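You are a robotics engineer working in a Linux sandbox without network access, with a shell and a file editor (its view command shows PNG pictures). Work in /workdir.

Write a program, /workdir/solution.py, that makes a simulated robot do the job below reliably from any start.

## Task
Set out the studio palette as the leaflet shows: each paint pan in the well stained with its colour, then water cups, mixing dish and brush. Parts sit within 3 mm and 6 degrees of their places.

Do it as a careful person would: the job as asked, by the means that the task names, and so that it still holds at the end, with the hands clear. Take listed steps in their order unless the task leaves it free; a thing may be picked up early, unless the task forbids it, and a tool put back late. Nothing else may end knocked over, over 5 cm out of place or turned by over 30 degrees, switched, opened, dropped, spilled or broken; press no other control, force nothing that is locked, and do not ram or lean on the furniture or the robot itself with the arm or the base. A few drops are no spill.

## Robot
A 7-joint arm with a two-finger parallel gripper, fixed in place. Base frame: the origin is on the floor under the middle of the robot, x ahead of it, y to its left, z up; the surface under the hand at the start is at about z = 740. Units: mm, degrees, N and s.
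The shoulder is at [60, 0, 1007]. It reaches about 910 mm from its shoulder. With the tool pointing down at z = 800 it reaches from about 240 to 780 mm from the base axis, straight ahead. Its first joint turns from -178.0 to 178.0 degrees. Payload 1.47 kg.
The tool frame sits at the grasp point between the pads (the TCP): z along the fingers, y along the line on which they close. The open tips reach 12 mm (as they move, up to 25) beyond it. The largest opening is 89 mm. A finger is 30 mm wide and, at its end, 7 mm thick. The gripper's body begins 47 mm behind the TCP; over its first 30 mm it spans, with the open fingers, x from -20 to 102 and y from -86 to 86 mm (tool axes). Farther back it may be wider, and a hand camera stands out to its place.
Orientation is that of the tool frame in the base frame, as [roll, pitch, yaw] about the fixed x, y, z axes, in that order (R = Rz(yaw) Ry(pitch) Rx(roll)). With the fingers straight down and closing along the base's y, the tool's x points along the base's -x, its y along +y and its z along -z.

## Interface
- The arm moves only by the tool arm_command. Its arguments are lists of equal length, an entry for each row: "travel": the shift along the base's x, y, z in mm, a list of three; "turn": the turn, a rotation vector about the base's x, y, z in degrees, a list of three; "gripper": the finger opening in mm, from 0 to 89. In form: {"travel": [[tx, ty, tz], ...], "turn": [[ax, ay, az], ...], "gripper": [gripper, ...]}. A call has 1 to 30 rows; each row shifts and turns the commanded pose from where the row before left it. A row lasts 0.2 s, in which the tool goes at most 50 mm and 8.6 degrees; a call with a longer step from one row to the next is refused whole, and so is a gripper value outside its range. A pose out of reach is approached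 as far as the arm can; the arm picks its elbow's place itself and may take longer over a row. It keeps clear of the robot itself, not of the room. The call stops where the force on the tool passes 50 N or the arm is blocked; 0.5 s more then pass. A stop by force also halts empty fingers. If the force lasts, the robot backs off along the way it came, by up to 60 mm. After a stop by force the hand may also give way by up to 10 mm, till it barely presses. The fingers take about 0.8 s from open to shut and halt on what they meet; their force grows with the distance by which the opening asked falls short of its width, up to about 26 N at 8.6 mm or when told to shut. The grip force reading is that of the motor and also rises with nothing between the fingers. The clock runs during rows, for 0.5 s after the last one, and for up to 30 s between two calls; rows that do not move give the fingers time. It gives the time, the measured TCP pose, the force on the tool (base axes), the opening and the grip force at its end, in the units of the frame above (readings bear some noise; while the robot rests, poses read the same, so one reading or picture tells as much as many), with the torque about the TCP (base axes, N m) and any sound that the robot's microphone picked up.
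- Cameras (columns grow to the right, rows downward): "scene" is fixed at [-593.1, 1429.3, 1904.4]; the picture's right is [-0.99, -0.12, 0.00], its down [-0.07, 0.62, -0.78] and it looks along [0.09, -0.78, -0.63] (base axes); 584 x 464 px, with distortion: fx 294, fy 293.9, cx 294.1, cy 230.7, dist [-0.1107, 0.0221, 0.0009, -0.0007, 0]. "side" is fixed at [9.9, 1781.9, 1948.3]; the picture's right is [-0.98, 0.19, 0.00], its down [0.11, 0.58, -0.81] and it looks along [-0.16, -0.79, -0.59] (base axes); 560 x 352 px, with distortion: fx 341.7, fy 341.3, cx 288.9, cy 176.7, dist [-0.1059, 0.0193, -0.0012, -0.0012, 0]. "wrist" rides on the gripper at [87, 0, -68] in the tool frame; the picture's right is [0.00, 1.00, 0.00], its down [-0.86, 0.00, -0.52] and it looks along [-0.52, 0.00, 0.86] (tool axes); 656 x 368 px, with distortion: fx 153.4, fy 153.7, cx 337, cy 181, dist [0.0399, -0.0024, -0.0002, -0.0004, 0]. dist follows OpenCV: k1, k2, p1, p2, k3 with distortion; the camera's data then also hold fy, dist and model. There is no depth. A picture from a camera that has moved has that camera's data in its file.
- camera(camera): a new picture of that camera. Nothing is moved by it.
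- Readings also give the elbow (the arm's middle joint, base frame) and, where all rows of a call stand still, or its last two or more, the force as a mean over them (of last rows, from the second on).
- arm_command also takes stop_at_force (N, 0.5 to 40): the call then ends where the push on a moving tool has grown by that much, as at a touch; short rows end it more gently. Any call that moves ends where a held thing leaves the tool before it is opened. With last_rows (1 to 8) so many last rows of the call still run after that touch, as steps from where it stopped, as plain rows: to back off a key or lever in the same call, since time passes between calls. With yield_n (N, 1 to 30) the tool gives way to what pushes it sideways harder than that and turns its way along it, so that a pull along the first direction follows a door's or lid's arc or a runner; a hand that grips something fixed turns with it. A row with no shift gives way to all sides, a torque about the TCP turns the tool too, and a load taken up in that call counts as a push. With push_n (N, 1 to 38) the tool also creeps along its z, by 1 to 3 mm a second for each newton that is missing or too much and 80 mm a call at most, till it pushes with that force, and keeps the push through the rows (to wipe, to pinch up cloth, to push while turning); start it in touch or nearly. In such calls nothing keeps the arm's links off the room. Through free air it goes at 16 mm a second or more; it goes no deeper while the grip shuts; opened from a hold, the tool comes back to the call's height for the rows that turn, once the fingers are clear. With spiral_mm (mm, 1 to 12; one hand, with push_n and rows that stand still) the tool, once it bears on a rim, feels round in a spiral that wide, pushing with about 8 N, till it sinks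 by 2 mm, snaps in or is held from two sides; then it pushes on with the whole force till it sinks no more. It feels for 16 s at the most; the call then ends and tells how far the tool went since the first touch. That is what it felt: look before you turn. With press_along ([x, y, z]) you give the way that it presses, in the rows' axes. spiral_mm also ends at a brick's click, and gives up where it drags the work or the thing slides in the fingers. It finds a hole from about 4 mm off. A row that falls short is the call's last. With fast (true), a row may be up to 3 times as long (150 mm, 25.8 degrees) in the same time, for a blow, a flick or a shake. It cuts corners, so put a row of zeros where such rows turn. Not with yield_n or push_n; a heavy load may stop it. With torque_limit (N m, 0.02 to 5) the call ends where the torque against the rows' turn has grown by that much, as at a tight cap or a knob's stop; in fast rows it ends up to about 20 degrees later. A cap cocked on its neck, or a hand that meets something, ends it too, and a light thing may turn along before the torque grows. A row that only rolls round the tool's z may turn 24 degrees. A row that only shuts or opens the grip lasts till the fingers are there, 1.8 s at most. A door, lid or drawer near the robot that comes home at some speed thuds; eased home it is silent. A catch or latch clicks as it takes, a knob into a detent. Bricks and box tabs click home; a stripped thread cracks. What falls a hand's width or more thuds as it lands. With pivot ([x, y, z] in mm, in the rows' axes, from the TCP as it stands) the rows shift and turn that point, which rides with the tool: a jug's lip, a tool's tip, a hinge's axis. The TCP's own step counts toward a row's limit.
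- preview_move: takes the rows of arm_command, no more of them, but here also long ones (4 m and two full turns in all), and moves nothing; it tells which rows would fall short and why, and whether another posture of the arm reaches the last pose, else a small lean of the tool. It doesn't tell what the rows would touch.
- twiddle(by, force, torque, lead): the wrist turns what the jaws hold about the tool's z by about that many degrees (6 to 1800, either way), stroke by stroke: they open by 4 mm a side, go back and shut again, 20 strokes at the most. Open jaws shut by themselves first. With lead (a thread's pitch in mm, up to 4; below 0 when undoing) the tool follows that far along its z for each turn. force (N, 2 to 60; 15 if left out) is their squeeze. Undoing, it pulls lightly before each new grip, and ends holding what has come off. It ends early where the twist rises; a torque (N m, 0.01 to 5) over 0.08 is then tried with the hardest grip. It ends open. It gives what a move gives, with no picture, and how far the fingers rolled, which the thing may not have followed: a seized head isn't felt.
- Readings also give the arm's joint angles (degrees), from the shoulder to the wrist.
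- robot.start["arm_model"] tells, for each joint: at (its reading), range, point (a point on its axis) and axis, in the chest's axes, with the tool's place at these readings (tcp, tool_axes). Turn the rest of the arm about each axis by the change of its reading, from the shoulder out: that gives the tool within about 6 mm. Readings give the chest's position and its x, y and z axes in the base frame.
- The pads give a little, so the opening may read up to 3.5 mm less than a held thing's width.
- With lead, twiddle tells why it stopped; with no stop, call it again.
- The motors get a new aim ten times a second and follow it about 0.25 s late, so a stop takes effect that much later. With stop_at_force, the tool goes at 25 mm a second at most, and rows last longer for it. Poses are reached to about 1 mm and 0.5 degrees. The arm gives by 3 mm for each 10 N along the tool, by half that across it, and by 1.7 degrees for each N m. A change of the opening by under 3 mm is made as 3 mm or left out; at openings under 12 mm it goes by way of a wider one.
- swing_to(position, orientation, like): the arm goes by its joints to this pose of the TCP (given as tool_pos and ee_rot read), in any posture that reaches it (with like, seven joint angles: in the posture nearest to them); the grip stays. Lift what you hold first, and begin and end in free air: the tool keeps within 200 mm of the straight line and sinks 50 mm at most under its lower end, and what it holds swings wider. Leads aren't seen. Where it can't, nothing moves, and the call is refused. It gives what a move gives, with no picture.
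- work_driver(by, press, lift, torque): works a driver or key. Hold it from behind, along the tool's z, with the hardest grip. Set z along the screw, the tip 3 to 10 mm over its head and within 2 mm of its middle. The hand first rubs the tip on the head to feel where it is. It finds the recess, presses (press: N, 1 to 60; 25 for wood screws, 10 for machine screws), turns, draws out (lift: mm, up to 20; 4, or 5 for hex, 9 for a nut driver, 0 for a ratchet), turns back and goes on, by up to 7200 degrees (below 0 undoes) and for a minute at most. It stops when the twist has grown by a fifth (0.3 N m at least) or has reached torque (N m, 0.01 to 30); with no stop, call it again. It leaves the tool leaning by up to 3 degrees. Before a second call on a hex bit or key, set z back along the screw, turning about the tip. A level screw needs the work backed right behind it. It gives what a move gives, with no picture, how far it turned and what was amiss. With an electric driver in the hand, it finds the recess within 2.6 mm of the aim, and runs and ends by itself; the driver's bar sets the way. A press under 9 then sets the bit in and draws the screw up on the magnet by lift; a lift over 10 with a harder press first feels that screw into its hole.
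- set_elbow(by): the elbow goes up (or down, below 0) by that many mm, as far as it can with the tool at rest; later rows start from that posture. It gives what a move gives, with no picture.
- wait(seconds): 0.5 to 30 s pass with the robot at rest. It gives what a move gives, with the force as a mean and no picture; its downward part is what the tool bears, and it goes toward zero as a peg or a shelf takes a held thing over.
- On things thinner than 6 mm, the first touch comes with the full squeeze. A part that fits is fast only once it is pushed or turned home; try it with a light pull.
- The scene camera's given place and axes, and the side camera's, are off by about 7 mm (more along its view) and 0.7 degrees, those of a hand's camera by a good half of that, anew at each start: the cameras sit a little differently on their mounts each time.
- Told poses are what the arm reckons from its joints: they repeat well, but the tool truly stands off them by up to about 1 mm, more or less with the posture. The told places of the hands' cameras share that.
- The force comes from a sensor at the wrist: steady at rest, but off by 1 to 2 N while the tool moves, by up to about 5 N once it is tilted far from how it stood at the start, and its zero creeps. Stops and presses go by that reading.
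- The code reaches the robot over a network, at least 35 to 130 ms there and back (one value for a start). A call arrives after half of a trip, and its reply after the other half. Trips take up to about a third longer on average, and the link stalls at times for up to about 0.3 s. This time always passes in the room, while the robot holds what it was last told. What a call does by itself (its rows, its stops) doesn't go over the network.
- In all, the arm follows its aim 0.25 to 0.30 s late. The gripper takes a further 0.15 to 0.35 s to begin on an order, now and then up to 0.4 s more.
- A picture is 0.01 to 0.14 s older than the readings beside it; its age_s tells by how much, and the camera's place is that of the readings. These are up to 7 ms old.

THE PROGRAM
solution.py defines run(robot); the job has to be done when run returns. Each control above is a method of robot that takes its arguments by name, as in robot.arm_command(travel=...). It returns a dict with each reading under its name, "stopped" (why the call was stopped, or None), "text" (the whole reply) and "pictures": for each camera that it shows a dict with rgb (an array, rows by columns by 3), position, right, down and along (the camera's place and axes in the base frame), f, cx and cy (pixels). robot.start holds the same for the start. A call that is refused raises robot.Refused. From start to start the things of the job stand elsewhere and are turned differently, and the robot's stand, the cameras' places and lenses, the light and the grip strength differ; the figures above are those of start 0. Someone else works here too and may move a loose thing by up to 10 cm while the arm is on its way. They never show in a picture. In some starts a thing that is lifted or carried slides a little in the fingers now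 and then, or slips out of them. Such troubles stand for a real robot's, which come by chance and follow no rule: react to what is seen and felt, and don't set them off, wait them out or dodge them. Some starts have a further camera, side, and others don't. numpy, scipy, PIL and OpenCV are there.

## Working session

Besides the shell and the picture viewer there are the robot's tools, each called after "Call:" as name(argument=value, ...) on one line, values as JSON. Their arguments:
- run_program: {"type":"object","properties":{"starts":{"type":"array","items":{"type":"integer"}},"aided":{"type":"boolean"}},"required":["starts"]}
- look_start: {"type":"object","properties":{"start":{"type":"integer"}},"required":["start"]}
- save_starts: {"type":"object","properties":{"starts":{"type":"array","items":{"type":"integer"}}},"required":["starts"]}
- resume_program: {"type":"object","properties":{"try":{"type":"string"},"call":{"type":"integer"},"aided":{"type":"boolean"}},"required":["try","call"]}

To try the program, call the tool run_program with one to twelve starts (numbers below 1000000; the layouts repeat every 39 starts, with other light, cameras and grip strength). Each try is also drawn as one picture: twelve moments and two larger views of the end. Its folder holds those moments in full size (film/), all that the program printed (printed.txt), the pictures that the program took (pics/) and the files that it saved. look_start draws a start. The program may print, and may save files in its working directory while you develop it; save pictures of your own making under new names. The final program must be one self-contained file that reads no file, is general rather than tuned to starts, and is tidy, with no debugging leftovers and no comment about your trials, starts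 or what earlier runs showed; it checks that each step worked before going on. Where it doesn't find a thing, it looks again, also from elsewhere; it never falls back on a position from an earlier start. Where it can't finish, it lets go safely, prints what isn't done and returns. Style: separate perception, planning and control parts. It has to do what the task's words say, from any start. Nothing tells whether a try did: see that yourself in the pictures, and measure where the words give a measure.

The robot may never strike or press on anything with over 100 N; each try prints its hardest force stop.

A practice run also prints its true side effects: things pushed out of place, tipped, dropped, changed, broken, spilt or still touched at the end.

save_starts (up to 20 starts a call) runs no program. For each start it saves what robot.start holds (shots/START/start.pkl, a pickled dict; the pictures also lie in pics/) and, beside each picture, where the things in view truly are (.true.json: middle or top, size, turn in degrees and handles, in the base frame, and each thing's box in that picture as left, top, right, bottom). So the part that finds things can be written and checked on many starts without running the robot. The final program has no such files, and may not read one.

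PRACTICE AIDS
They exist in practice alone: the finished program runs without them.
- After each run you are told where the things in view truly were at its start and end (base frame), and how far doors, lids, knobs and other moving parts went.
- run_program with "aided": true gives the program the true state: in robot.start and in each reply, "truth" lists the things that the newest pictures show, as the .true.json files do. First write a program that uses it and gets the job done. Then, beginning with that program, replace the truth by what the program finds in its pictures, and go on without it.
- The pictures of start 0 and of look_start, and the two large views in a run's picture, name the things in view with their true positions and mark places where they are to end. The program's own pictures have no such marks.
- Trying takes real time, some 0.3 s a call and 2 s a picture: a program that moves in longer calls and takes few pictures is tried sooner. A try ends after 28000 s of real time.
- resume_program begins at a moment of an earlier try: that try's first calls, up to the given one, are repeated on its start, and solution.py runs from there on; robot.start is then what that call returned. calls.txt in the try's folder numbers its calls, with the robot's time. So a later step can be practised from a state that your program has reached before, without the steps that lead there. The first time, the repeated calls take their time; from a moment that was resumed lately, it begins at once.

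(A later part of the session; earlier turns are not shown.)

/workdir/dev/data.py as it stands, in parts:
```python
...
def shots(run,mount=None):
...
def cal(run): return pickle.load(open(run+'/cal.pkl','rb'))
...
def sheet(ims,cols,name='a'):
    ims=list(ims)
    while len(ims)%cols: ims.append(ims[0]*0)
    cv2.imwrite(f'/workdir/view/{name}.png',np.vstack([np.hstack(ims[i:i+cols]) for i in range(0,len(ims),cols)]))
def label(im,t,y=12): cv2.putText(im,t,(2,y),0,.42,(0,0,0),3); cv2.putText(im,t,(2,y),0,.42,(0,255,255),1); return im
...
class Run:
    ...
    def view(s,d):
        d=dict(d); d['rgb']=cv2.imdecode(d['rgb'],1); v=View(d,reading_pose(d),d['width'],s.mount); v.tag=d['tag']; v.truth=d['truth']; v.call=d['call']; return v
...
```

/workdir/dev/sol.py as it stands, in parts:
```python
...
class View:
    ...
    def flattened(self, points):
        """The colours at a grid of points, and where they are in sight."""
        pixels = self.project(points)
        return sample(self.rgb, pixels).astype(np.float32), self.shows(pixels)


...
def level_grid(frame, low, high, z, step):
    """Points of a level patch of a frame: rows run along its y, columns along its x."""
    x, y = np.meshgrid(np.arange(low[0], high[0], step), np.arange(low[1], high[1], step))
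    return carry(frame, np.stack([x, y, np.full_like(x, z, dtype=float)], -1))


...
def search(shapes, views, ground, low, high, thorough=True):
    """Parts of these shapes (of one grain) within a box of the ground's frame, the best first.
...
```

View /workdir/view/a.png

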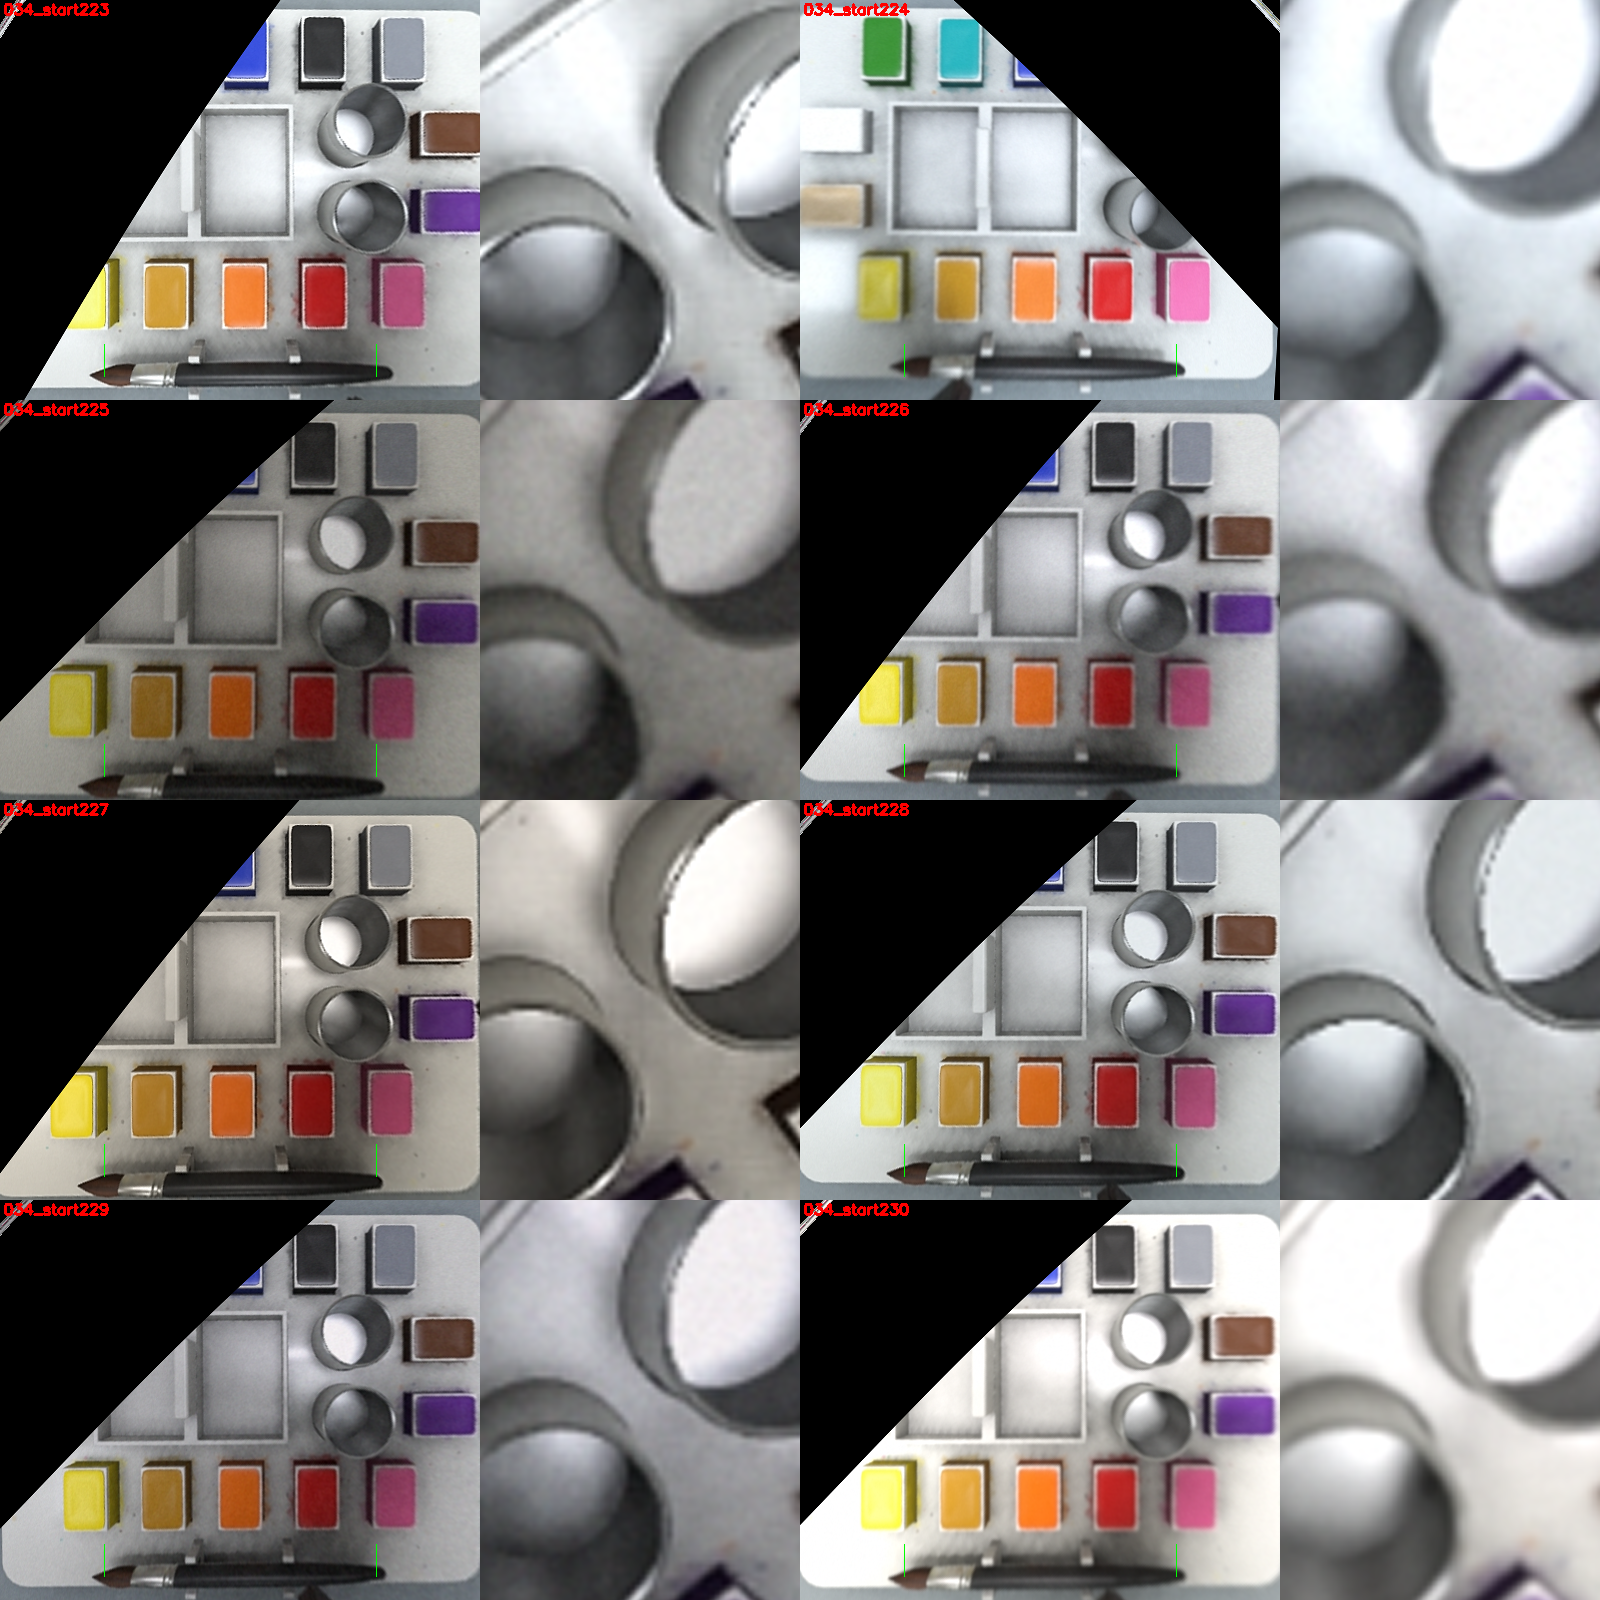

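```bash
cd /workdir && sed -n 1,392p solution.py
```

```text
"""Sets out the studio palette: paint pans, water cups, mixing dish and brush.

The file has five parts: geometry and the shapes of things, perception (the
wrist camera), planning (postures, grips, places), control (the arm) and the
job itself.  Lengths are in mm and angles in degrees; a pose is a 4 x 4 matrix.
"""
import collections
import contextlib
import copy
import functools
import itertools

import cv2
import numpy as np
from scipy.optimize import linear_sum_assignment
from scipy.spatial.transform import Rotation

# =============================================================================
# Geometry
# =============================================================================

X, Y, Z = np.eye(3)


def unit(v):
    v = np.asarray(v, float)
    return v / (np.linalg.norm(v, axis=-1, keepdims=True) + 1e-12)


def turn(vector):
    """Rotation matrix of a rotation vector in degrees."""
    return cv2.Rodrigues(np.radians(np.asarray(vector, float)))[0]


def turn_vector(matrix):
    return Rotation.from_matrix(matrix).as_rotvec(degrees=True)


def angle_between(a, b):
    return float(np.degrees(np.arccos(np.clip(unit(a) @ unit(b), -1, 1))))


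def bearing(v):
    return float(np.degrees(np.arctan2(v[1], v[0])))


def wrap(angle, period=360.0):
    return (angle + period / 2) % period - period / 2


def pose(position=(0, 0, 0), rotation=None):
    t = np.eye(4)
    t[:3, 3] = position
    if rotation is not None:
        t[:3, :3] = rotation
    return t


def inverse(t):
    return pose(-t[:3, 3] @ t[:3, :3], t[:3, :3].T)


def carry(t, points):
    """Points of a pose's own frame, given in the frame that the pose is told in."""
    return np.asarray(points, float) @ t[:3, :3].T + t[:3, 3]


def shifted(t, by):
    return pose(t[:3, 3] + by, t[:3, :3])


def nudged(t, step):
    """A pose shifted by step[:3] and turned by step[3:], in its own axes."""
    return t @ pose(step[:3], turn(step[3:6]))


def difference(a, b):
    """The step that nudges pose a to pose b."""
    d = inverse(a) @ b
    return np.r_[d[:3, 3], turn_vector(d[:3, :3])]


def hand_axes(heading, lean=0.0):
    """Tool axes pointing down, camera toward the heading, fingers leaning that way."""
    return turn(Z * heading) @ turn(-Y * lean) @ np.diag([1.0, -1.0, -1.0])


def corners(low, high):
    return np.array(list(itertools.product(*zip(low, high))), float)


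# =============================================================================
# The things, as the leaflet shows them
# =============================================================================

# The palette's frame lies in its top face: x to the right, y toward the back row.
TABLE_GUESS = 740.0
PALETTE_LOW, PALETTE_HIGH = np.array([-153.0, -132.0]), np.array([153.0, 103.0])
MAT_LEVEL, TABLE_LEVEL, WELL_DEPTH = -13.0, -24.0, 7.0
PLAY = 0.7
TALLEST, MOVED = 300.0, 100.0
MAT_GREY = 130.0

PAN_SIZE = np.array([26.0, 38.0, 16.0])
CUP_RADIUS, CUP_HEIGHT = 19.0, 34.0
DISH_SIZE = np.array([116.0, 80.0, 30.0])
TAB_SIZE = np.array([7.0, 42.0, 14.0])

# The pan wells in the leaflet's order: x, y, turn and the colour of each.
PAN_WELLS = {
    "grey": (92, 72, 0, (111, 116, 126)),
    "black": (46, 72, 0, (45, 46, 48)),
    "blue": (0, 72, 0, (41, 57, 158)),
    "teal": (-46, 72, 0, (34, 132, 137)),
    "green": (-92, 72, 0, (50, 108, 45)),
    "white": (-122, 23, 90, (199, 201, 202)),
    "beige": (-122, -23, 90, (177, 156, 125)),
    "purple": (122, -23, 90, (79, 42, 115)),
    "brown": (122, 23, 90, (80, 54, 42)),
    "yellow": (-92, -72, 0, (197, 185, 32)),
    "gold": (-46, -72, 0, (155, 113, 36)),
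    "orange": (0, -72, 0, (187, 94, 27)),
    "red": (46, -72, 0, (161, 32, 31)),
    "pink": (92, -72, 0, (181, 86, 128)),
}
CUP_WELLS = {"first cup": (64.0, 24.0), "second cup": (64.0, -24.0)}
DISH_WELL = (-30.0, 0.0)
BRUSH_RADIUS, CRADLE_HEIGHT = 5.4, 9.6
FORK_X, FORK_Y, FORK_SADDLE, FORK_TOP = 28.0, -114.7, 5.5, 15.0


def ring(radius, z, count):
    """Points of a level circle and their outward directions."""
    a = np.linspace(0, 2 * np.pi, count, endpoint=False)
    out = np.c_[np.cos(a), np.sin(a), np.zeros(count)]
    return out * radius + Z * z, out


def frame_line(width, length, z, spacing, share=0.8):
    """Points on the sides of a level rectangle and their outward directions."""
    points, out = [], []
    for across, along, half, run in ((X, Y, width / 2, length), (Y, X, length / 2, width)):
        steps = np.linspace(-0.5, 0.5, max(2, round(run * share / spacing) + 1)) * run * share
        for side in (-1, 1):
            points += [across * side * half + along * s + Z * z for s in steps]
            out += [across * side] * len(steps)
    return np.array(points), np.array(out)


def palette_edges():
    """The edges of the palette's top face: points, the way to their bright side and whose well they bound."""
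    edges = {}
    for name, (x, y, angle, _) in PAN_WELLS.items():
        width, length = (PAN_SIZE[1::-1] if angle else PAN_SIZE[:2]) + 2 * PLAY
        points, out = frame_line(width, length, 0, 6, 0.7)
        edges[name] = (points + (x, y, 0), out)
    for name, (x, y) in CUP_WELLS.items():
        points, out = ring(CUP_RADIUS + PLAY, 0, 20)
        edges[name] = (points + (x, y, 0), out)
    points, out = frame_line(*(DISH_SIZE[:2] + 2 * PLAY), 0, 6, 0.9)
    edges["mixing dish"] = (points + (*DISH_WELL, 0), out)
    points, out = frame_line(*(PALETTE_HIGH - PALETTE_LOW), 0, 7, 0.85)
    edges["palette"] = (points + (*(PALETTE_HIGH + PALETTE_LOW) / 2, 0), -out)
    points, bright = (np.vstack(column) for column in zip(*edges.values()))
    return points, bright, np.repeat(list(edges), [len(out) for _, out in edges.values()])


# The hand, in the tool's frame.
CAMERA_PLACE = np.array([87.0, 0.0, -68.0])
CAMERA_AXIS = unit([-0.52, 0.0, 0.86])
OPEN = 89.0


def tip_reach(opening):
    """How far the fingertips stand beyond the TCP; they swing on an arc."""
    return float(np.sqrt(52.0 ** 2 - (opening / 2 - 10.0) ** 2) - 26.6)


RIDGE, STEP, EDGE = range(3)
ANY_WAY = (0.0, 0.0, 0.0, -1.0)


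def box_ring(width, length, z):
    return np.array([(x * width / 2, y * length / 2, z)
                     for x, y in ((1, -1), (1, 1), (-1, 1), (-1, -1))])


def round_rings(profile, count):
    return [ring(radius, z, count)[0] for radius, z in profile]


class Shape:
    """A kind of part: a solid of level rings (top first) and the lines that pictures show of it.

    A line is a bright RIDGE, a STEP toward a paler side, or just an EDGE.  It
    shows when the camera is on the side of both its gates and when the first
    three numbers of "lit", a direction, point upward by more than the fourth.
    The rests are the ways in which the part may lie, each with its period of turn.
    """

    def __init__(self, kind, rings, rests, grain):
        self.kind, self.rests, self.grain = kind, rests, grain
        self.rings = np.array(rings, float)
        self.is_round = self.rings.shape[1] > 4
        self.radius = float(np.linalg.norm(self.rings, axis=2).max())
        self.ahead = np.roll(self.rings, -1, 1)
        walls = unit(np.cross(self.rings[1:] - self.rings[:-1], (self.ahead - self.rings)[:-1]))
        cap = np.broadcast_to(Z, walls[:1].shape)
        self.faces = np.concatenate([cap, walls, -cap])
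        self.skin = self._skin()
        self.pieces = [self.skin]
        self.half = np.abs(self.skin).max(0)
        self._lines = []

    def _skin(self):
        """Points all over the solid's wall."""
        points = []
        for upper, lower in zip(self.rings, self.rings[1:]):
            for share in np.linspace(0, 1, int(abs(upper[0, 2] - lower[0, 2]) / 7) + 2):
                level = upper + (lower - upper) * share
                for a, b in zip(level, np.roll(level, -1, 0)):
                    points += list(np.linspace(a, b, int(np.linalg.norm(b - a) / 7) + 1, endpoint=False))
        return np.unique(np.round(points, 2), axis=0)

    def ring_edges(self, level):
        """The edges of a ring: both ends, the face above and the face below."""
        return zip(self.rings[level], self.ahead[level], self.faces[level], self.faces[level + 1])

    def wall_edges(self, level):
        """The edges that run down from a ring: both ends and both faces."""
        faces = self.faces[level + 1]
        return zip(self.rings[level], self.rings[level + 1], np.roll(faces, 1, 0), faces)

    def line(self, a, b, look, toward, gates, weight, lit=ANY_WAY):
        length = np.linalg.norm(b - a)
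        count = max(1, round(length / (4 * self.grain)))
        for share in (np.arange(count) + 0.5) / count:
            self._lines.append((a + (b - a) * share, unit(b - a), toward, gates, look,
                                weight * length / count, lit))

    def outline(self, edges, look, weight, inward=False, lit=None):
        """Lines where edges bound the part's picture; lit is the least rise of the face seen."""
        for a, b, one, other in edges:
            for seen, unseen in ((one, other), (other, one)):
                self.line(a, b, look, (one + other) * (-1 if inward else 1), (seen, -unseen), weight,
                          ANY_WAY if lit is None else (*seen, lit))

    def creases(self, edges, weight):
        """Lines between two faces in sight, of which the upper one is paler."""
        for a, b, one, other in edges:
            for upper, lower in ((one, other), (other, one)):
                self.line(a, b, STEP, upper - lower, (upper, lower), weight, (*unit(upper - lower), 0.2))

    def rim(self, inward, downward, weight, lit=ANY_WAY):
        """A bright line round the top, which reaches so far onto the top and down the wall."""
        for a, b, _, out in self.ring_edges(0):
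            for top, wall in ((1, 1), (1, -1), (-1, 1))[:3 if downward else 2]:
                middle = -(out * inward * (top > 0) + Z * downward * (wall > 0)) / 2
                self.line(a + middle, b + middle, RIDGE, out + Z, (top * Z, wall * out), weight, lit)

    def band(self, level, z, paler, weight, lit=None):
        """A step round the wall below a ring, paler upward (1) or downward (-1)."""
        upper, lower = self.rings[level], self.rings[level + 1]
        points = upper + (lower - upper) * (z - upper[0, 2]) / (lower[0, 2] - upper[0, 2])
        for a, b, out in zip(points, np.roll(points, -1, 0), self.faces[level + 1]):
            self.line(a, b, STEP, paler * Z, (out, out), weight, ANY_WAY if lit is None else (*out, lit))

    def finished(self):
        (self.points, self.along, self.toward, self.gates, self.looks, self.weights,
         self.lit) = (np.array(column) for column in zip(*self._lines))
        return self

    def weights_from(self, eyes, ups):
        """How much each line counts from eyes, with ups pointing up; both in the shape's frame."""
        shown = ups @ self.lit[:, :3].T > self.lit[:, 3]
        for gate in (self.gates[:, 0], self.gates[:, 1]):
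            shown &= eyes @ gate.T > (gate * self.points).sum(1)
        return self.weights * shown * np.sqrt(np.abs(1 - (unit(eyes) @ self.along.T) ** 2))


def pan_solid():
    width, length, height = PAN_SIZE
    rings = [box_ring(width, length, height / 2), box_ring(width, length, 3 - height / 2),
             box_ring(width - 3.6, length - 3.6, -height / 2)]
    rests = [(np.eye(3), 180), (turn(Y * 90), 360), (turn(Y * 59), 360),
             (turn(X * 90), 360), (turn(Y * 180), 180)]
    return Shape("pan", rings, rests, 1.25)


def pan_shape(paint):
    """Deep paint sets off a pan's white rim; any paint but white shows as a band on its walls."""
    shape = pan_solid()
    upper = [*shape.ring_edges(0), *shape.wall_edges(0)]
    lower = [*shape.wall_edges(1), *shape.ring_edges(1), *shape.ring_edges(2)]
    if paint == "white":
        shape.outline(upper, STEP, 1.0, True, 0.35)
        shape.outline(upper, EDGE, 0.15)
    else:
        shape.band(0, -1.5, -1, 0.8)
        shape.outline(shape.wall_edges(0), EDGE, 0.5)
        for a, b, _, out in shape.ring_edges(0):
            shape.line(a - Z, b - Z, STEP, Z, (out, out), 0.8, (*-Z, 0.7))
    if paint == "deep":
        shape.rim(1.5, 1.2, 1.0, (*Z, -0.7))
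    else:
        shape.creases(upper, 1.0)
    if paint == "pale":
        shape.outline(shape.ring_edges(0), EDGE, 1.0)
    shape.outline(lower, STEP, 0.8, True, 0.35)
    shape.creases([*shape.wall_edges(1), *shape.ring_edges(2)], 0.6)
    shape.outline(lower, EDGE, 0.15)
    return shape.finished()


def pan_rim():
    shape = pan_solid()
    shape.rim(1.5, 1.2, 1.0)
    return shape.finished()


def cup_shape():
    """Polished steel: a standing cup shows only its rim, a lying one its ends, an overturned one its pale foot."""
    top = CUP_HEIGHT / 2
    rings = round_rings([(CUP_RADIUS, top), (CUP_RADIUS, 3 - top), (CUP_RADIUS - 1.8, -top)], 24)
    shape = Shape("cup", rings, [(np.eye(3), 0), (turn(Y * 90), 360), (turn(Y * 180), 0)], 1.25)
    shape.rim(1.2, 0.0, 1.0, (*Z, 0.5))
    for a, b, _, out in shape.ring_edges(0):
        shape.line(a, b, STEP, -Z, (-Z, out), 1.0, (*unit(out - Z * 0.5), 0.5))
        shape.line(a - 1.2 * out, b - 1.2 * out, STEP, out, (Z, Z), 0.8)
    for a, b, bevel, _ in shape.ring_edges(2):
        out = unit(bevel * (1, 1, 0))
        shape.line(a, b, STEP, Z, (bevel, bevel), 1.0, (*unit(out - Z * 0.3), 0.5))
        shape.line(a + out, b + out, STEP, -out, (-Z, -Z), 1.0, (*-Z, 0.9))
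    for a, b, one, other in shape.wall_edges(0):
        for gates in ((one, -other), (-one, other)):
            shape.line(a, b, EDGE, one, gates, 0.25, (*-Z, -0.5))
    return shape.finished()


def dish_shape():
    length, width, height = DISH_SIZE
    rings = [box_ring(length, width, height / 2 - TAB_SIZE[2]), box_ring(length, width, -height / 2)]
    shape = Shape("dish", rings, [(np.eye(3), 180)], 2.2)
    shape.rim(2.5, 0.0, 1.0)
    tab = box_ring(*TAB_SIZE[:2], height / 2)
    for a, b in zip(tab, np.roll(tab, -1, 0)):
        shape.line(a, b, EDGE, np.cross(b - a, Z), (Z, Z), 0.6)
    shape.pieces.append(np.vstack([tab, tab - Z * TAB_SIZE[2]]))
    return shape.finished()


def brush_shape():
    """The brush lies along its z, the bristles at the lower end."""
    profile = [(2.8, 85), (BRUSH_RADIUS, 35), (BRUSH_RADIUS, -36), (4.8, -61.5), (4.8, -72), (1.0, -85)]
    shape = Shape("brush", round_rings(profile, 12), [(turn(Y * 90), 360)], 1.7)
    shape.outline([*shape.wall_edges(0), *shape.wall_edges(1)], STEP, 1.0)
    shape.outline([*shape.wall_edges(3), *shape.wall_edges(4)], STEP, 1.5)
    shape.outline(shape.ring_edges(0), STEP, 4.0)
    shape.band(1, -36, -1, 4.0, 0.3)
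    shape.band(2, -61.5, 1, 4.0, 0.3)
    return shape.finished()


PAINTED_PAN, PALE_PAN, WHITE_PAN = pan_shape("deep"), pan_shape("pale"), pan_shape("white")
PAN_RIM, CUP, DISH, BRUSH = pan_rim(), cup_shape(), dish_shape(), brush_shape()
CUPS = tuple(CUP_WELLS)
SHAPES = {name: {"white": WHITE_PAN, "beige": PALE_PAN}.get(name, PAINTED_PAN) for name in PAN_WELLS}
SHAPES.update({CUPS[0]: CUP, CUPS[1]: CUP, "mixing dish": DISH, "brush": BRUSH})

# Where each part belongs, in the palette's frame and in the order of the work.
HOMES = {name: pose((x, y, PAN_SIZE[2] / 2 - WELL_DEPTH), turn(Z * angle))
         for name, (x, y, angle, _) in PAN_WELLS.items()}
HOMES.update({name: pose((*well, CUP_HEIGHT / 2 - WELL_DEPTH)) for name, well in CUP_WELLS.items()})
HOMES["mixing dish"] = pose((*DISH_WELL, DISH_SIZE[2] / 2 - WELL_DEPTH))
HOMES["brush"] = pose((0.5, FORK_Y, FORK_SADDLE + BRUSH_RADIUS), turn(Y * 90))
STAGES = (tuple(PAN_WELLS), CUPS, ("mixing dish",), ("brush",))


# =============================================================================
# Perception: pictures
# =============================================================================


class Mount:
    """The wrist camera's told place on the hand, and how far it truly sits off it (in its own axes)."""

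    def __init__(self, picture, tool):
        self.place = carry(inverse(tool), picture["position"])
        self.error = np.zeros(6)


class View:
```

```bash
cd /workdir && sed -n 1880,2403p solution.py
```

```text
        self.check_hold()

    def look(self):
        """A picture, by which the part's pose in the fingers is brought up to date."""
        view, where = self.arm.look(), self.part().pose
        near = view.above(carry(where, Z * self.shape.half[2])) if self.shape.kind == "pan" else view
        firm = fit_part(self.shape, where, [near], HELD_FAST, (2, 1.5), view.tool)
        slid = fit_part(self.shape, where, [near], SLID, (8, 6, 4, 3, 2, 1.5), view.tool)
        best = slid if slid.score > 1.2 * firm.score + 0.05 else firm
        if best.score > 0.2:
            self.held = inverse(view.tool) @ best.pose
        return view

    def lower(self, seated):
        """Lowers the part to a pose of the hand; gives how far above that it came to bear.

        A part that stops with its bevel in the well's mouth is pushed on gently; a cup would jam, and is eased in.
        """
        short = self._press(seated, 1.5, 4)
        if self.shape is CUP and 1.7 < short < WELL_DEPTH - 0.5:
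            return self.jiggle(seated, 6, 2.5)
        return self._press(seated, 0.8, 9) if 2.5 < short < WELL_DEPTH - 0.5 else short

    def _press(self, seated, step, force):
        self.arm.feel(shifted(seated, -Z * 0.8), step, force)
        return self.arm.tool[2, 3] - seated[2, 3]

    def jiggle(self, seated, force=8, width=3.5):
        """Feels round for the well's mouth; gives how far the part then is above its seat."""
        self.arm.follow([self.arm.aim], push_n=force, spiral_mm=width, press_along=[0.0, 0.0, -1.0])
        self.arm.aim = self.arm.tool
        return self.arm.tool[2, 3] - seated[2, 3]

    def let_go(self, way):
        """Opens the fingers a little and draws back; gives the part as it was left."""
        arm, part = self.arm, self.part()
        arm.set_grip(self.width + SLACK)
        self.held, arm.load = None, np.zeros((1, 3))
        arm.move(shifted(arm.aim, way * 12), 6)
        arm.move(shifted(arm.aim, way * (HOVER - 12)))
        return part


HOVER = 34.0
HELD_FAST, SLID = (0.5, 0, 0.2, 0, 0.3, 0), (1.5, 0.3, 4, 0.5, 3, 0.5)


# =============================================================================
# The job
# =============================================================================

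TOLERANCE = np.array([2.1, 3.0, 5.5])
ATTEMPTS, SURVEYS, PATIENCE = 14, 12, 2


class Job:
    """Finds the things and sets them out one by one."""

    def __init__(self, robot):
        self.robot = robot
        self.arm = Arm(robot)
        self.hand = Hand(self.arm)
        self.kinematics = self.arm.kinematics
        self.ground = None
        self.parts, self.placed, self.dropped = {}, set(), set()
        self.cradle, self.fixtures = [], []
        self.surveys = self.failed_grips = 0

    # Looking ---------------------------------------------------------------

    def others(self, *names):
        return [part for name, part in self.parts.items() if name not in names]

    def loose(self, name):
        """The names of the other parts that are yet to be placed."""
        return [other for other in self.parts if other != name and other not in self.placed]

    def mark(self, name, placed):
        self.placed = self.placed | {name} if placed else self.placed - {name}
        self.lay_palette(self.ground.palette)

    def room(self, name=None):
        """The room for handling the named part, or for moving about among all of them."""
        return Room(self.ground, self.others(name), self.cradle + self.fixtures, 14.0 * bool(self.dropped))

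    def look_at(self, room, point, distance, heading, lean):
        """A picture of a point, from as near to the wished side as the arm and the room allow."""
        if self.hand.held is None:
            self.arm.grip = OPEN
        changes = sorted(itertools.product((0, -25, 25, -50, 50, -90, 90), (0, 12, -12, 25, -25, 40), (0, 0.35)),
                         key=lambda change: np.abs(change) @ (0.5, 1, 30))
        inward, tries = unit((self.kinematics.shoulder - point) * (1, 1, 0)), 0
        for aside, more, back in changes:
            tool = viewpoint(point + inward * back * distance, distance, heading + aside, lean + more, room.cruise)
            if tries < 3 and room.is_open(tool, OPEN) and self.kinematics.posture(tool) is not None:
                tries += 1
                with contextlib.suppress(Trouble):
                    if self.arm.travel(tool, room):
                        return [self.arm.look()]
        return []

    def spot_the_palette(self):
        """A picture that shows the palette and its rough pose; the hand turns about to find it."""
        arm, start = self.arm, self.arm.raised(self.arm.tool, TABLE_GUESS + 300)
        for angle in (None, 0, 35, -35, 70, -70, 105, -105):
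            if angle is not None and not arm.swing(pose(turn(Z * angle) @ (420, 0, start[2, 3]), hand_axes(angle, 15))):
                continue
            view = arm.look()
            palette, score = spot_palette(view)
            if score > 0.45:
                palette, share = calibrate([view], palette, arm.mount)
                if share > 0.5:
                    return view, palette
        raise Trouble("the palette is not in sight")

    def find_palette(self):
        """Measures the palette and the camera's mount from several sides and by a light touch."""
        arm = self.arm
        view, palette = self.spot_the_palette()
        views, room = [view], Room(Ground(palette))
        for distance, aside, lean in ((230, 0, 20), (190, 60, 35), (170, 110, 0), (190, -50, 30),
                                      (160, -110, -5), (150, 0, 50), (150, -60, -15)):
            views += self.look_at(room, palette[:3, 3], distance, self.kinematics.azimuth(palette[:3, 3]) + aside, lean)
            palette, share = calibrate(views, palette, arm.mount)
        if share < 0.5:
            raise Trouble("the palette could not be measured")
        spots = [carry(palette, (x, -90, tip_reach(0))) for x in (-130, 130)]
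        spot = min(spots, key=lambda s: abs(np.linalg.norm(s[:2]) - 480))
        touch = pose(spot, hand_axes(self.kinematics.azimuth(spot)))
        arm.grip = 0.0
        if arm.travel(shifted(touch, Z * 8), room) and not arm.feel(shifted(touch, -Z * 4), 1.0, 2):
            arm.follow([arm.aim])
            if abs(arm.tool[2, 3] - spot[2]) < 3.5:
                palette = calibrate(views, shifted(palette, Z * (arm.tool[2, 3] - spot[2])), arm.mount, True)[0]
        arm.move(shifted(arm.aim, Z * 40))
        self.ground = Ground(palette)
        return views

    def palette_in(self, view, hidden=()):
        """The palette's pose as a close picture shows it, or None; notes it if the palette has slid."""
        view = view.without(hidden)
        palette, share = palette_nearby(view, self.ground.palette, self.placed)
        if share < 0.65:
            rival = palette_nearby(view, self.ground.palette, self.placed, far=True)
            palette, share = rival if rival[1] > share + 0.1 else (palette, share)
        if share < 0.5:
            return None
        if np.abs(difference(self.ground.palette, palette) * (1, 1, 0, 0, 0, 2)).max() > 1:
            self.lay_palette(self.ground.on_the_mat(palette))
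        return palette

    def lay_palette(self, palette):
        self.ground.lay_palette(palette, self.placed)
        self.parts.update({name: at_home(name, palette) for name in self.placed})

    def find_palette_again(self):
        """Looks from high above for a palette that is not where it was."""
        centre = self.ground.palette[:3, 3]
        for aside in (0, 50, -50):
            for view in self.look_at(self.room(), centre, 260, self.kinematics.azimuth(centre) + aside, 10):
                rough = spot_palette(view, centre[2])[0]
                palette, share = palette_nearby(view, rough, self.placed, far=True)
                if share > 0.5:
                    return self.lay_palette(self.ground.on_the_mat(palette))
        raise Trouble("the palette is not in sight")

    def survey(self, views=()):
        """Looks all round the palette, each time from other sides, and takes stock of the loose parts."""
        palette, room, views = self.ground.palette, self.room(), list(views)
        twist = (0, 40, -40)[self.surveys % 3]
        for x, y, aside, lean in SURVEY:
            point = carry(palette, (x, y, 0))
            views += self.look_at(room, point, 190, self.kinematics.azimuth(point) + aside + twist, lean)
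        if len(views) < len(SURVEY) / 3:
            raise Trouble("the mat could not be looked over")
        self.ground = Ground(palette, views)
        earlier, self.parts = self.parts, {}
        self.lay_palette(palette)
        self.take_stock(views, self.surveys > 0)
        self.find_cups(views, self.surveys > 0, [earlier[cup] for cup in CUPS if cup in earlier])
        for name, part in earlier.items():
            if name not in self.parts and distinct([part], self.others()):
                self.parts[name] = part
        self.surveys += 1
        self.note_cradle()

    def take_stock(self, views, thorough):
        """Finds dish, brush and pans in pictures of the whole mat."""
        ground = self.ground
        low, high = ground.surroundings()
        for name, box in (("mixing dish", (low + 30, high - 30)), ("brush", ((-80, 110), (80, 180))),
                          ("brush", (low + 30, high - 30))):
            if name not in self.parts:
                found = candidates(name, views, ground, *box, self.others())
                self.parts.update({name: part for part in found if part.score > SURE[part.shape]})
        missing = [name for name in PAN_WELLS if name not in self.parts]
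        if missing:
            fits = search([PAINTED_PAN, WHITE_PAN], views, ground, *ground.surroundings(thorough), thorough)
            fits = [fit for fit in fits if fit.score > 0.2 and stands_apart(fit, views, ground)]
            self.parts.update(name_pans(fits, missing, views, ground, self.others()))

    def find_cups(self, views, thorough, earlier):
        """A cup shows little from afar, so each likely spot is looked at closely."""
        ground, missing = self.ground, [name for name in CUPS if name not in self.parts]
        if not missing:
            return
        box, count = ground.surroundings(thorough), 24 if thorough else 6
        likely = [guess for guess in candidates(CUPS[0], views, ground, *box, self.others(), count, thorough)
                  if stands_apart(guess, views, ground)]
        for guess in distinct(earlier + likely[:6]):
            if missing and distinct([guess], self.others()):
                cup = self.look_closely(missing[0], guess)[0]
                if cup and distinct([cup], self.others()):
                    self.parts[missing.pop(0)] = cup

    def note_cradle(self):
        """A brush that lies above the mat is on its cradle, which stays behind."""
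        brush = self.parts.get("brush")
        if brush and not self.cradle and not self.ground.is_on_palette(brush.centre):
            if brush.centre[2] - self.ground.height(brush.centre) > BRUSH_RADIUS + 5:
                axes = pose(brush.centre, turn(Z * bearing(brush.pose[:3, 2])))
                self.cradle = [carry(axes, corners((x - 5, -14, -10), (x + 5, 14, 6))) for x in (-FORK_X, FORK_X)]

    def inspect(self, part, distance=135):
        """Close pictures of a part from two sides, or three if it does not lie flat."""
        room, heading = self.room(), self.kinematics.azimuth(part.centre)
        sides = [(heading + aside, 0) for aside in (-50, 50)]
        if part.shape is not BRUSH and part.tilt > 135:
            sides = [(heading + aside, -10) for aside in (-75, 0, 75)]
        elif part.shape is not BRUSH and part.tilt > 45:
            axis = heading + wrap(bearing(part.pose[:3, 2]) - heading, 180)
            sign = -1 if axis > heading else 1
            sides = [(axis + sign * aside, lean) for aside, lean in ((15, -8), (90, 20), (165, -8))]
        elif distance > 135 or (part.shape is not BRUSH and part.tilt > 6):
            sides = [(heading + aside, lean) for aside, lean in ((-85, 0), (0, 15), (85, 0))]
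        if self.kinematics.spin(self.arm.tool) > 0:
            sides.reverse()
        distance += 0.6 * (part.shape.radius - 25)
        return [view for side in sides for view in self.look_at(room, part.centre, distance, *side)]

    def nearby(self, name, views, point, reach, count=1):
        spot = self.ground.local(point)[:2]
        return views and candidates(name, views, self.ground, spot - reach, spot + reach, self.others(name), count)

    def look_closely(self, name, guess):
        """The named part if it lies about as guessed, or None, and close pictures of the spot."""
        views = self.inspect(guess)
        part = confirmed(name, guess, views, self.ground) if views else None
        if part and abs(part.tilt - guess.tilt) < 30:
            return part, views
        for other in self.nearby(name, views, guess.centre, 16):
            views = self.inspect(other) + views
            return confirmed(name, other, views, self.ground), views
        return None, views

    def seek(self, name, guess):
        """The same for a part that may have moved some way off; after a failed grip the guess does not come first."""
        for distance in (200, None, 240) if self.failed_grips else (None, 200, 240):
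            views = distance and self.inspect(Part(PAINTED_PAN, pose(guess.centre)), distance)
            for other in self.nearby(name, views, guess.centre, 128, 3) if distance else [guess]:
                part, views = self.look_closely(name, other)
                if part:
                    return part, views
        return None, []

    def find(self, name):
        """Where the named part is now, and close pictures of it; looks ever more widely."""
        for again in (False, True, True):
            if again and self.surveys < SURVEYS:
                self.survey()
            if name in self.parts:
                part, views = self.seek(name, self.parts[name])
                if part:
                    self.parts[name] = part = Part(part.shape, levelled(part), part.score)
                    return part, views
                del self.parts[name]
        raise Lost("it was not found")

    def aligned(self, views, hidden=()):
        """Those of the pictures that show the palette, freed by it of the arm's small errors."""
        seen = [(view, self.palette_in(view, hidden)) for view in views]
        return [view.aligned(palette, self.ground.palette) for view, palette in seen if palette is not None]

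    def sits_right(self, name, views):
        """Whether aligned pictures show the named part seated in its place; a cup may have jammed aslant."""
        palette, shape = self.ground.palette, SHAPES[name]
        views = [view.without(self.others(name)) for view in views] if shape is DISH else views
        part = fit_part(shape, palette @ HOMES[name], views, LEVEL)
        if len(views) > 1:
            askew = fit_part(shape, palette @ HOMES[name], views)
            if shape is CUP and askew.tilt > 3.2 and askew.score > 1.15 * part.score:
                return False
            part = askew if askew.score > 1.25 * part.score else part
        least = SURE[shape] * (0.6 if shape is CUP else 0.7)
        return part.score > least and (off_home(name, part, palette) < TOLERANCE).all()

    def is_home(self, name, views):
        """Whether a part that has just been seen or let go is in its place."""
        part = self.parts[name]
        return ((off_home(name, part, self.ground.palette) < TOLERANCE + (3, 2, 3)).all()
                and self.sits_right(name, self.aligned(views, [part])))

    # Handling --------------------------------------------------------------

    def pick(self, name, part, views, aside=False):
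        """Picks a part up by the best plan that the arm can carry out, after a last look."""
        arm, room = self.arm, self.room(name)
        slacks = (SLACK, SNUG) if self.failed_grips < PATIENCE else (SLACK,)
        for plan in Planner(self.kinematics, room, self.hand.snags).plans(name, part, slacks, aside):
            tool = part.pose @ plan.grip
            arm.grip = plan.width + plan.slack
            if not arm.travel(backed(tool, HOVER), room, [backed(tool, HOVER / 2), tool, shifted(tool, Z * 40)]):
                continue
            self.failed_grips += 1
            view = arm.look()
            last = fit_part(part.shape, part.pose, [view], LEVEL)
            if last.score < 0.5 * part.score or np.linalg.norm(last.centre - part.centre) > 3:
                raise Trouble("the part has moved")
            part = fit_part(part.shape, part.pose, [view, view, *views[:3]], (2, 2, 0.1, 0.1, 0.1, 3))
            self.hand.take(part, plan.grip, plan.width)
            self.failed_grips = 0
            return plan
        return None

    def carry_to(self, name, tool, height):
        """Brings the held part to a height above a pose of the hand."""
        arrived = self.arm.travel(shifted(tool, Z * height), self.room(name), [tool])
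        self.hand.check_hold()
        if not arrived:
            raise Trouble("the place is out of reach")

    def line_up(self, name, home, height):
        """Holds the part so high over its place; gives the hand's pose that will seat it."""
        arm, hand = self.arm, self.hand
        for _ in range(4):
            over = shifted(self.ground.palette @ home @ inverse(hand.held), Z * height)
            if np.abs(difference(arm.aim, over)).max() > 12:
                self.carry_to(name, shifted(over, -Z * height), height)
            view = hand.look()
            hand.check_hold()
            palette = self.palette_in(view, [hand.part()])
            if palette is None:
                self.find_palette_again()
                continue
            seated = self.ground.on_the_mat(palette) @ home @ inverse(hand.held)
            change = np.abs(difference(arm.aim, shifted(seated, Z * height))).max()
            if change <= 12:
                arm.move(shifted(seated, Z * height))
            if change < 3:
                return seated
        raise Trouble("the part could not be lined up")

    def put_home(self, name, plan):
        """Lines the held part up over its place, lowers it in and lets go."""
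        arm, hand = self.arm, self.hand
        height = WELL_DEPTH + 8
        for attempt in range(3):
            seated = self.line_up(name, plan.home, height)
            short = hand.lower(seated)
            if short > 4.2 and attempt == 2 and hand.shape is not BRUSH:
                short = hand.jiggle(seated)
            hand.check_hold()
            if short < 4.2:
                self.parts[name] = hand.let_go(Z)
                return
            arm.move(shifted(seated, Z * height))
        raise Trouble("the part does not go in")

    def set_down(self, name, tool):
        """Sets the held part down on the mat, for a new grip."""
        arm, hand = self.arm, self.hand
        self.carry_to(name, tool, 30)
        arm.feel(shifted(tool, -Z * 5), 1.5, 3, 12)
        if arm.tool[2, 3] - tool[2, 3] > 9 and hand.is_holding():
            self.fixtures.append(hand.part().centre + corners((-35, -35, -10), (35, 35, 5)))
            raise Blocked("something lies on that spot")
        part = hand.let_go(-arm.tool[:3, 2])
        self.parts[name] = Part(part.shape, self.as_it_falls(part))

    def as_it_falls(self, part):
        """The pose in which a part that is let go will probably come to lie."""
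        rotation = part.pose[:3, :3]
        if part.shape is not BRUSH and part.tilt < 45:
            rotation = Rotation.align_vectors([Z], [rotation[:, 2]])[0].as_matrix() @ rotation
        return pose((*part.centre[:2], self.ground.rest_heights(part.shape, rotation[None], part.centre[None])[0, 0]),
                    rotation)

    def free_the_hand(self, name):
        """After a mishap: sets down what the fingers still hold and notes where the part may be."""
        arm, hand = self.arm, self.hand
        if hand.held is None:
            return
        for rank in range(3):
            if hand.is_holding():
                ends = Planner(self.kinematics, self.room(name)).set_downs(hand.part(), inverse(hand.held), hand.width)
                for _, tool, _ in cheapest(ends)[rank:rank + 1]:
                    with contextlib.suppress(Trouble):
                        return self.set_down(name, tool)
        if hand.is_holding():
            arm.feel(shifted(arm.tool, -Z * 150), 3, 3)
        part = hand.let_go(Z)
        self.parts[name] = Part(part.shape, self.as_it_falls(part))
        self.dropped.add(name)

    def clear_the_way(self, part, gap, names):
        """Moves aside the nearest of the named things within a gap of a part; tells whether there was one."""
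        near = {name: np.linalg.norm(self.parts[name].centre - part.centre) / 4 + self.parts[name].gap(part)
                for name in names if self.parts[name].gap(part) < gap}
        for name in sorted(near, key=near.get)[:2]:
            self.mark(name, placed=False)
            try:
                plan = self.pick(name, *self.find(name), aside=True)
                if plan:
                    self.set_down(name, plan.release)
                    return True
            except Lost:
                continue
            finally:
                self.free_the_hand(name)
        return False

    def push_out(self, name, part):
        """Pushes a brush that lies against the palette lengthwise into the open; tells whether it could."""
        arm, room = self.arm, self.room(name)
        if part.shape is not BRUSH or self.ground.is_on_palette(part.centre):
            return False
        for first, last in Planner(self.kinematics, room).pushes(part):
            arm.grip = 0.0
            if arm.travel(shifted(first, Z * HOVER), room, [first, last]):
                if arm.feel(first, 2.5, 4, 10):
                    arm.move(last, 5, stop_at_force=4)
                    self.parts[name] = Part(BRUSH, shifted(part.pose, (arm.aim - first)[:3, 3]))
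                arm.move(shifted(arm.aim, Z * HOVER))
                return True
        return False

    def make_room(self, name, part):
        """For a part that cannot be gripped: moves it or a neighbour, or else forgets what seemed to be in the way."""
        stuck, self.failed_grips = not self.failed_grips, 0
        if not (self.push_out(name, part) or self.clear_the_way(part, 55, self.loose(name))
                or self.clear_the_way(part, 12, list(self.placed))) and stuck:
            self.hand.snags.clear()
            self.fixtures.clear()
            raise Blocked("there is no way to grip it")

    def bring_home(self, name):
        """One go at a part; tells whether it is then in its place."""
        self.clear_the_way(at_home(name, self.ground.palette), 12, self.loose(name))
        part, views = self.find(name)
        if self.is_home(name, views):
            return True
        plan = self.pick(name, part, views)
        if plan is None:
            self.make_room(name, part)
        elif plan.home is None:
            self.set_down(name, plan.release)
        else:
            self.put_home(name, plan)
            return self.is_home(name, [self.arm.look()])
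        return False

    def set_out(self, name):
        """Brings one part to its place, in as many goes as that takes; where it is blocked, looks round anew."""
        self.mark(name, placed=False)
        self.hand.snags.clear()
        self.failed_grips = 0
        last_survey = min(self.surveys + 2, SURVEYS)
        for _ in range(ATTEMPTS):
            try:
                if self.bring_home(name):
                    self.dropped.discard(name)
                    return self.mark(name, placed=True)
            except Lost:
                return
            except Trouble as trouble:
                self.free_the_hand(name)
                if isinstance(trouble, Blocked) and self.surveys < last_survey:
                    self.survey()

    def doubtful(self):
        """Those placed parts that pictures of the whole palette do not show in their places."""
        palette, room = self.ground.palette, self.room()
        views = []
        for x, y, aside in ((-70, -50, -50), (-70, 50, 50), (70, 50, -50), (70, -50, 50)):
            point = carry(palette, (x, y, 0))
            views += self.look_at(room, point, 160, self.kinematics.azimuth(point) + aside, 5)
        if len(self.aligned(views)) < 2:
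            self.find_palette_again()
        views = self.aligned(views)
        return [name for name in HOMES if name in self.placed and not self.sits_right(
            name, best_views(views, self.parts[name].centre, 3, SHAPES[name] is CUP))]

    def work(self):
        self.survey(self.find_palette())
        if len(self.parts) < len(HOMES):
            self.survey()
        due = []
        for stage in STAGES:
            due += stage
            for name in stage:
                self.set_out(name)
            for name in self.doubtful() + [name for name in due if name not in self.placed]:
                self.set_out(name)

    def withdraw(self):
        self.arm.move(self.arm.raised(self.arm.aim, TABLE_GUESS + 150))
        self.arm.set_grip(OPEN)


# Points of the palette's frame to look at: x, y, the camera's turn from outward and the hand's lean.
SURVEY = ((-170, -130, 0, 15), (-350, -130, -40, 15), (-350, 0, 40, 10), (-330, 150, -30, 15), (-170, 150, 30, 25),
          (0, 150, -20, 30), (170, 150, 40, 25), (220, 120, -70, 10), (350, 150, 0, 15), (340, 110, 70, 5),
          (370, 0, -40, 10), (210, 0, 30, 10), (350, -140, 40, 15), (180, -140, -30, 15), (0, -150, 20, 15))


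def run(robot):
    job = Job(robot)
    try:
        job.work()
    except Trouble as trouble:
        print(f"Stopped: {trouble}.")
    job.withdraw()
    undone = [name + " pan" * (name in PAN_WELLS) for name in HOMES if name not in job.placed]
    print("Not set out: " + ", ".join(undone) + "." if undone else "The palette is set out.")
```

```bash
cd /workdir/dev && export OMP_NUM_THREADS=1 && cat > v10.py <<'EOF'
from data import *
import os,re
seen={}
for d in sorted(glob.glob('/workdir/runs/*_start*')):
    if os.path.exists(d+'/shots.pkl') and os.path.exists(d+'/cal.pkl'):
        seen[int(re.search(r'start(\d+)',d).group(1))%39]=d
print(len(seen), sorted(set(range(39))-set(seen)))
ims=[]
for k in sorted(seen):
    try:
        R=Run(seen[k]); vs=[R.view(d) for d in R.raw[:8]]; P=R.P
        v=vs[1]
        im=np.clip(v.flattened(level_grid(P,(-155,-105),(155,105),0,1.25)[::-1])[0],0,255).astype(np.uint8)[:,:,::-1]
        ims.append(label(np.ascontiguousarray(im),R.name))
    except Exception as e: print(k,e)
sheet(ims,6)
EOF
python v10.py
```

```text
39 []
```

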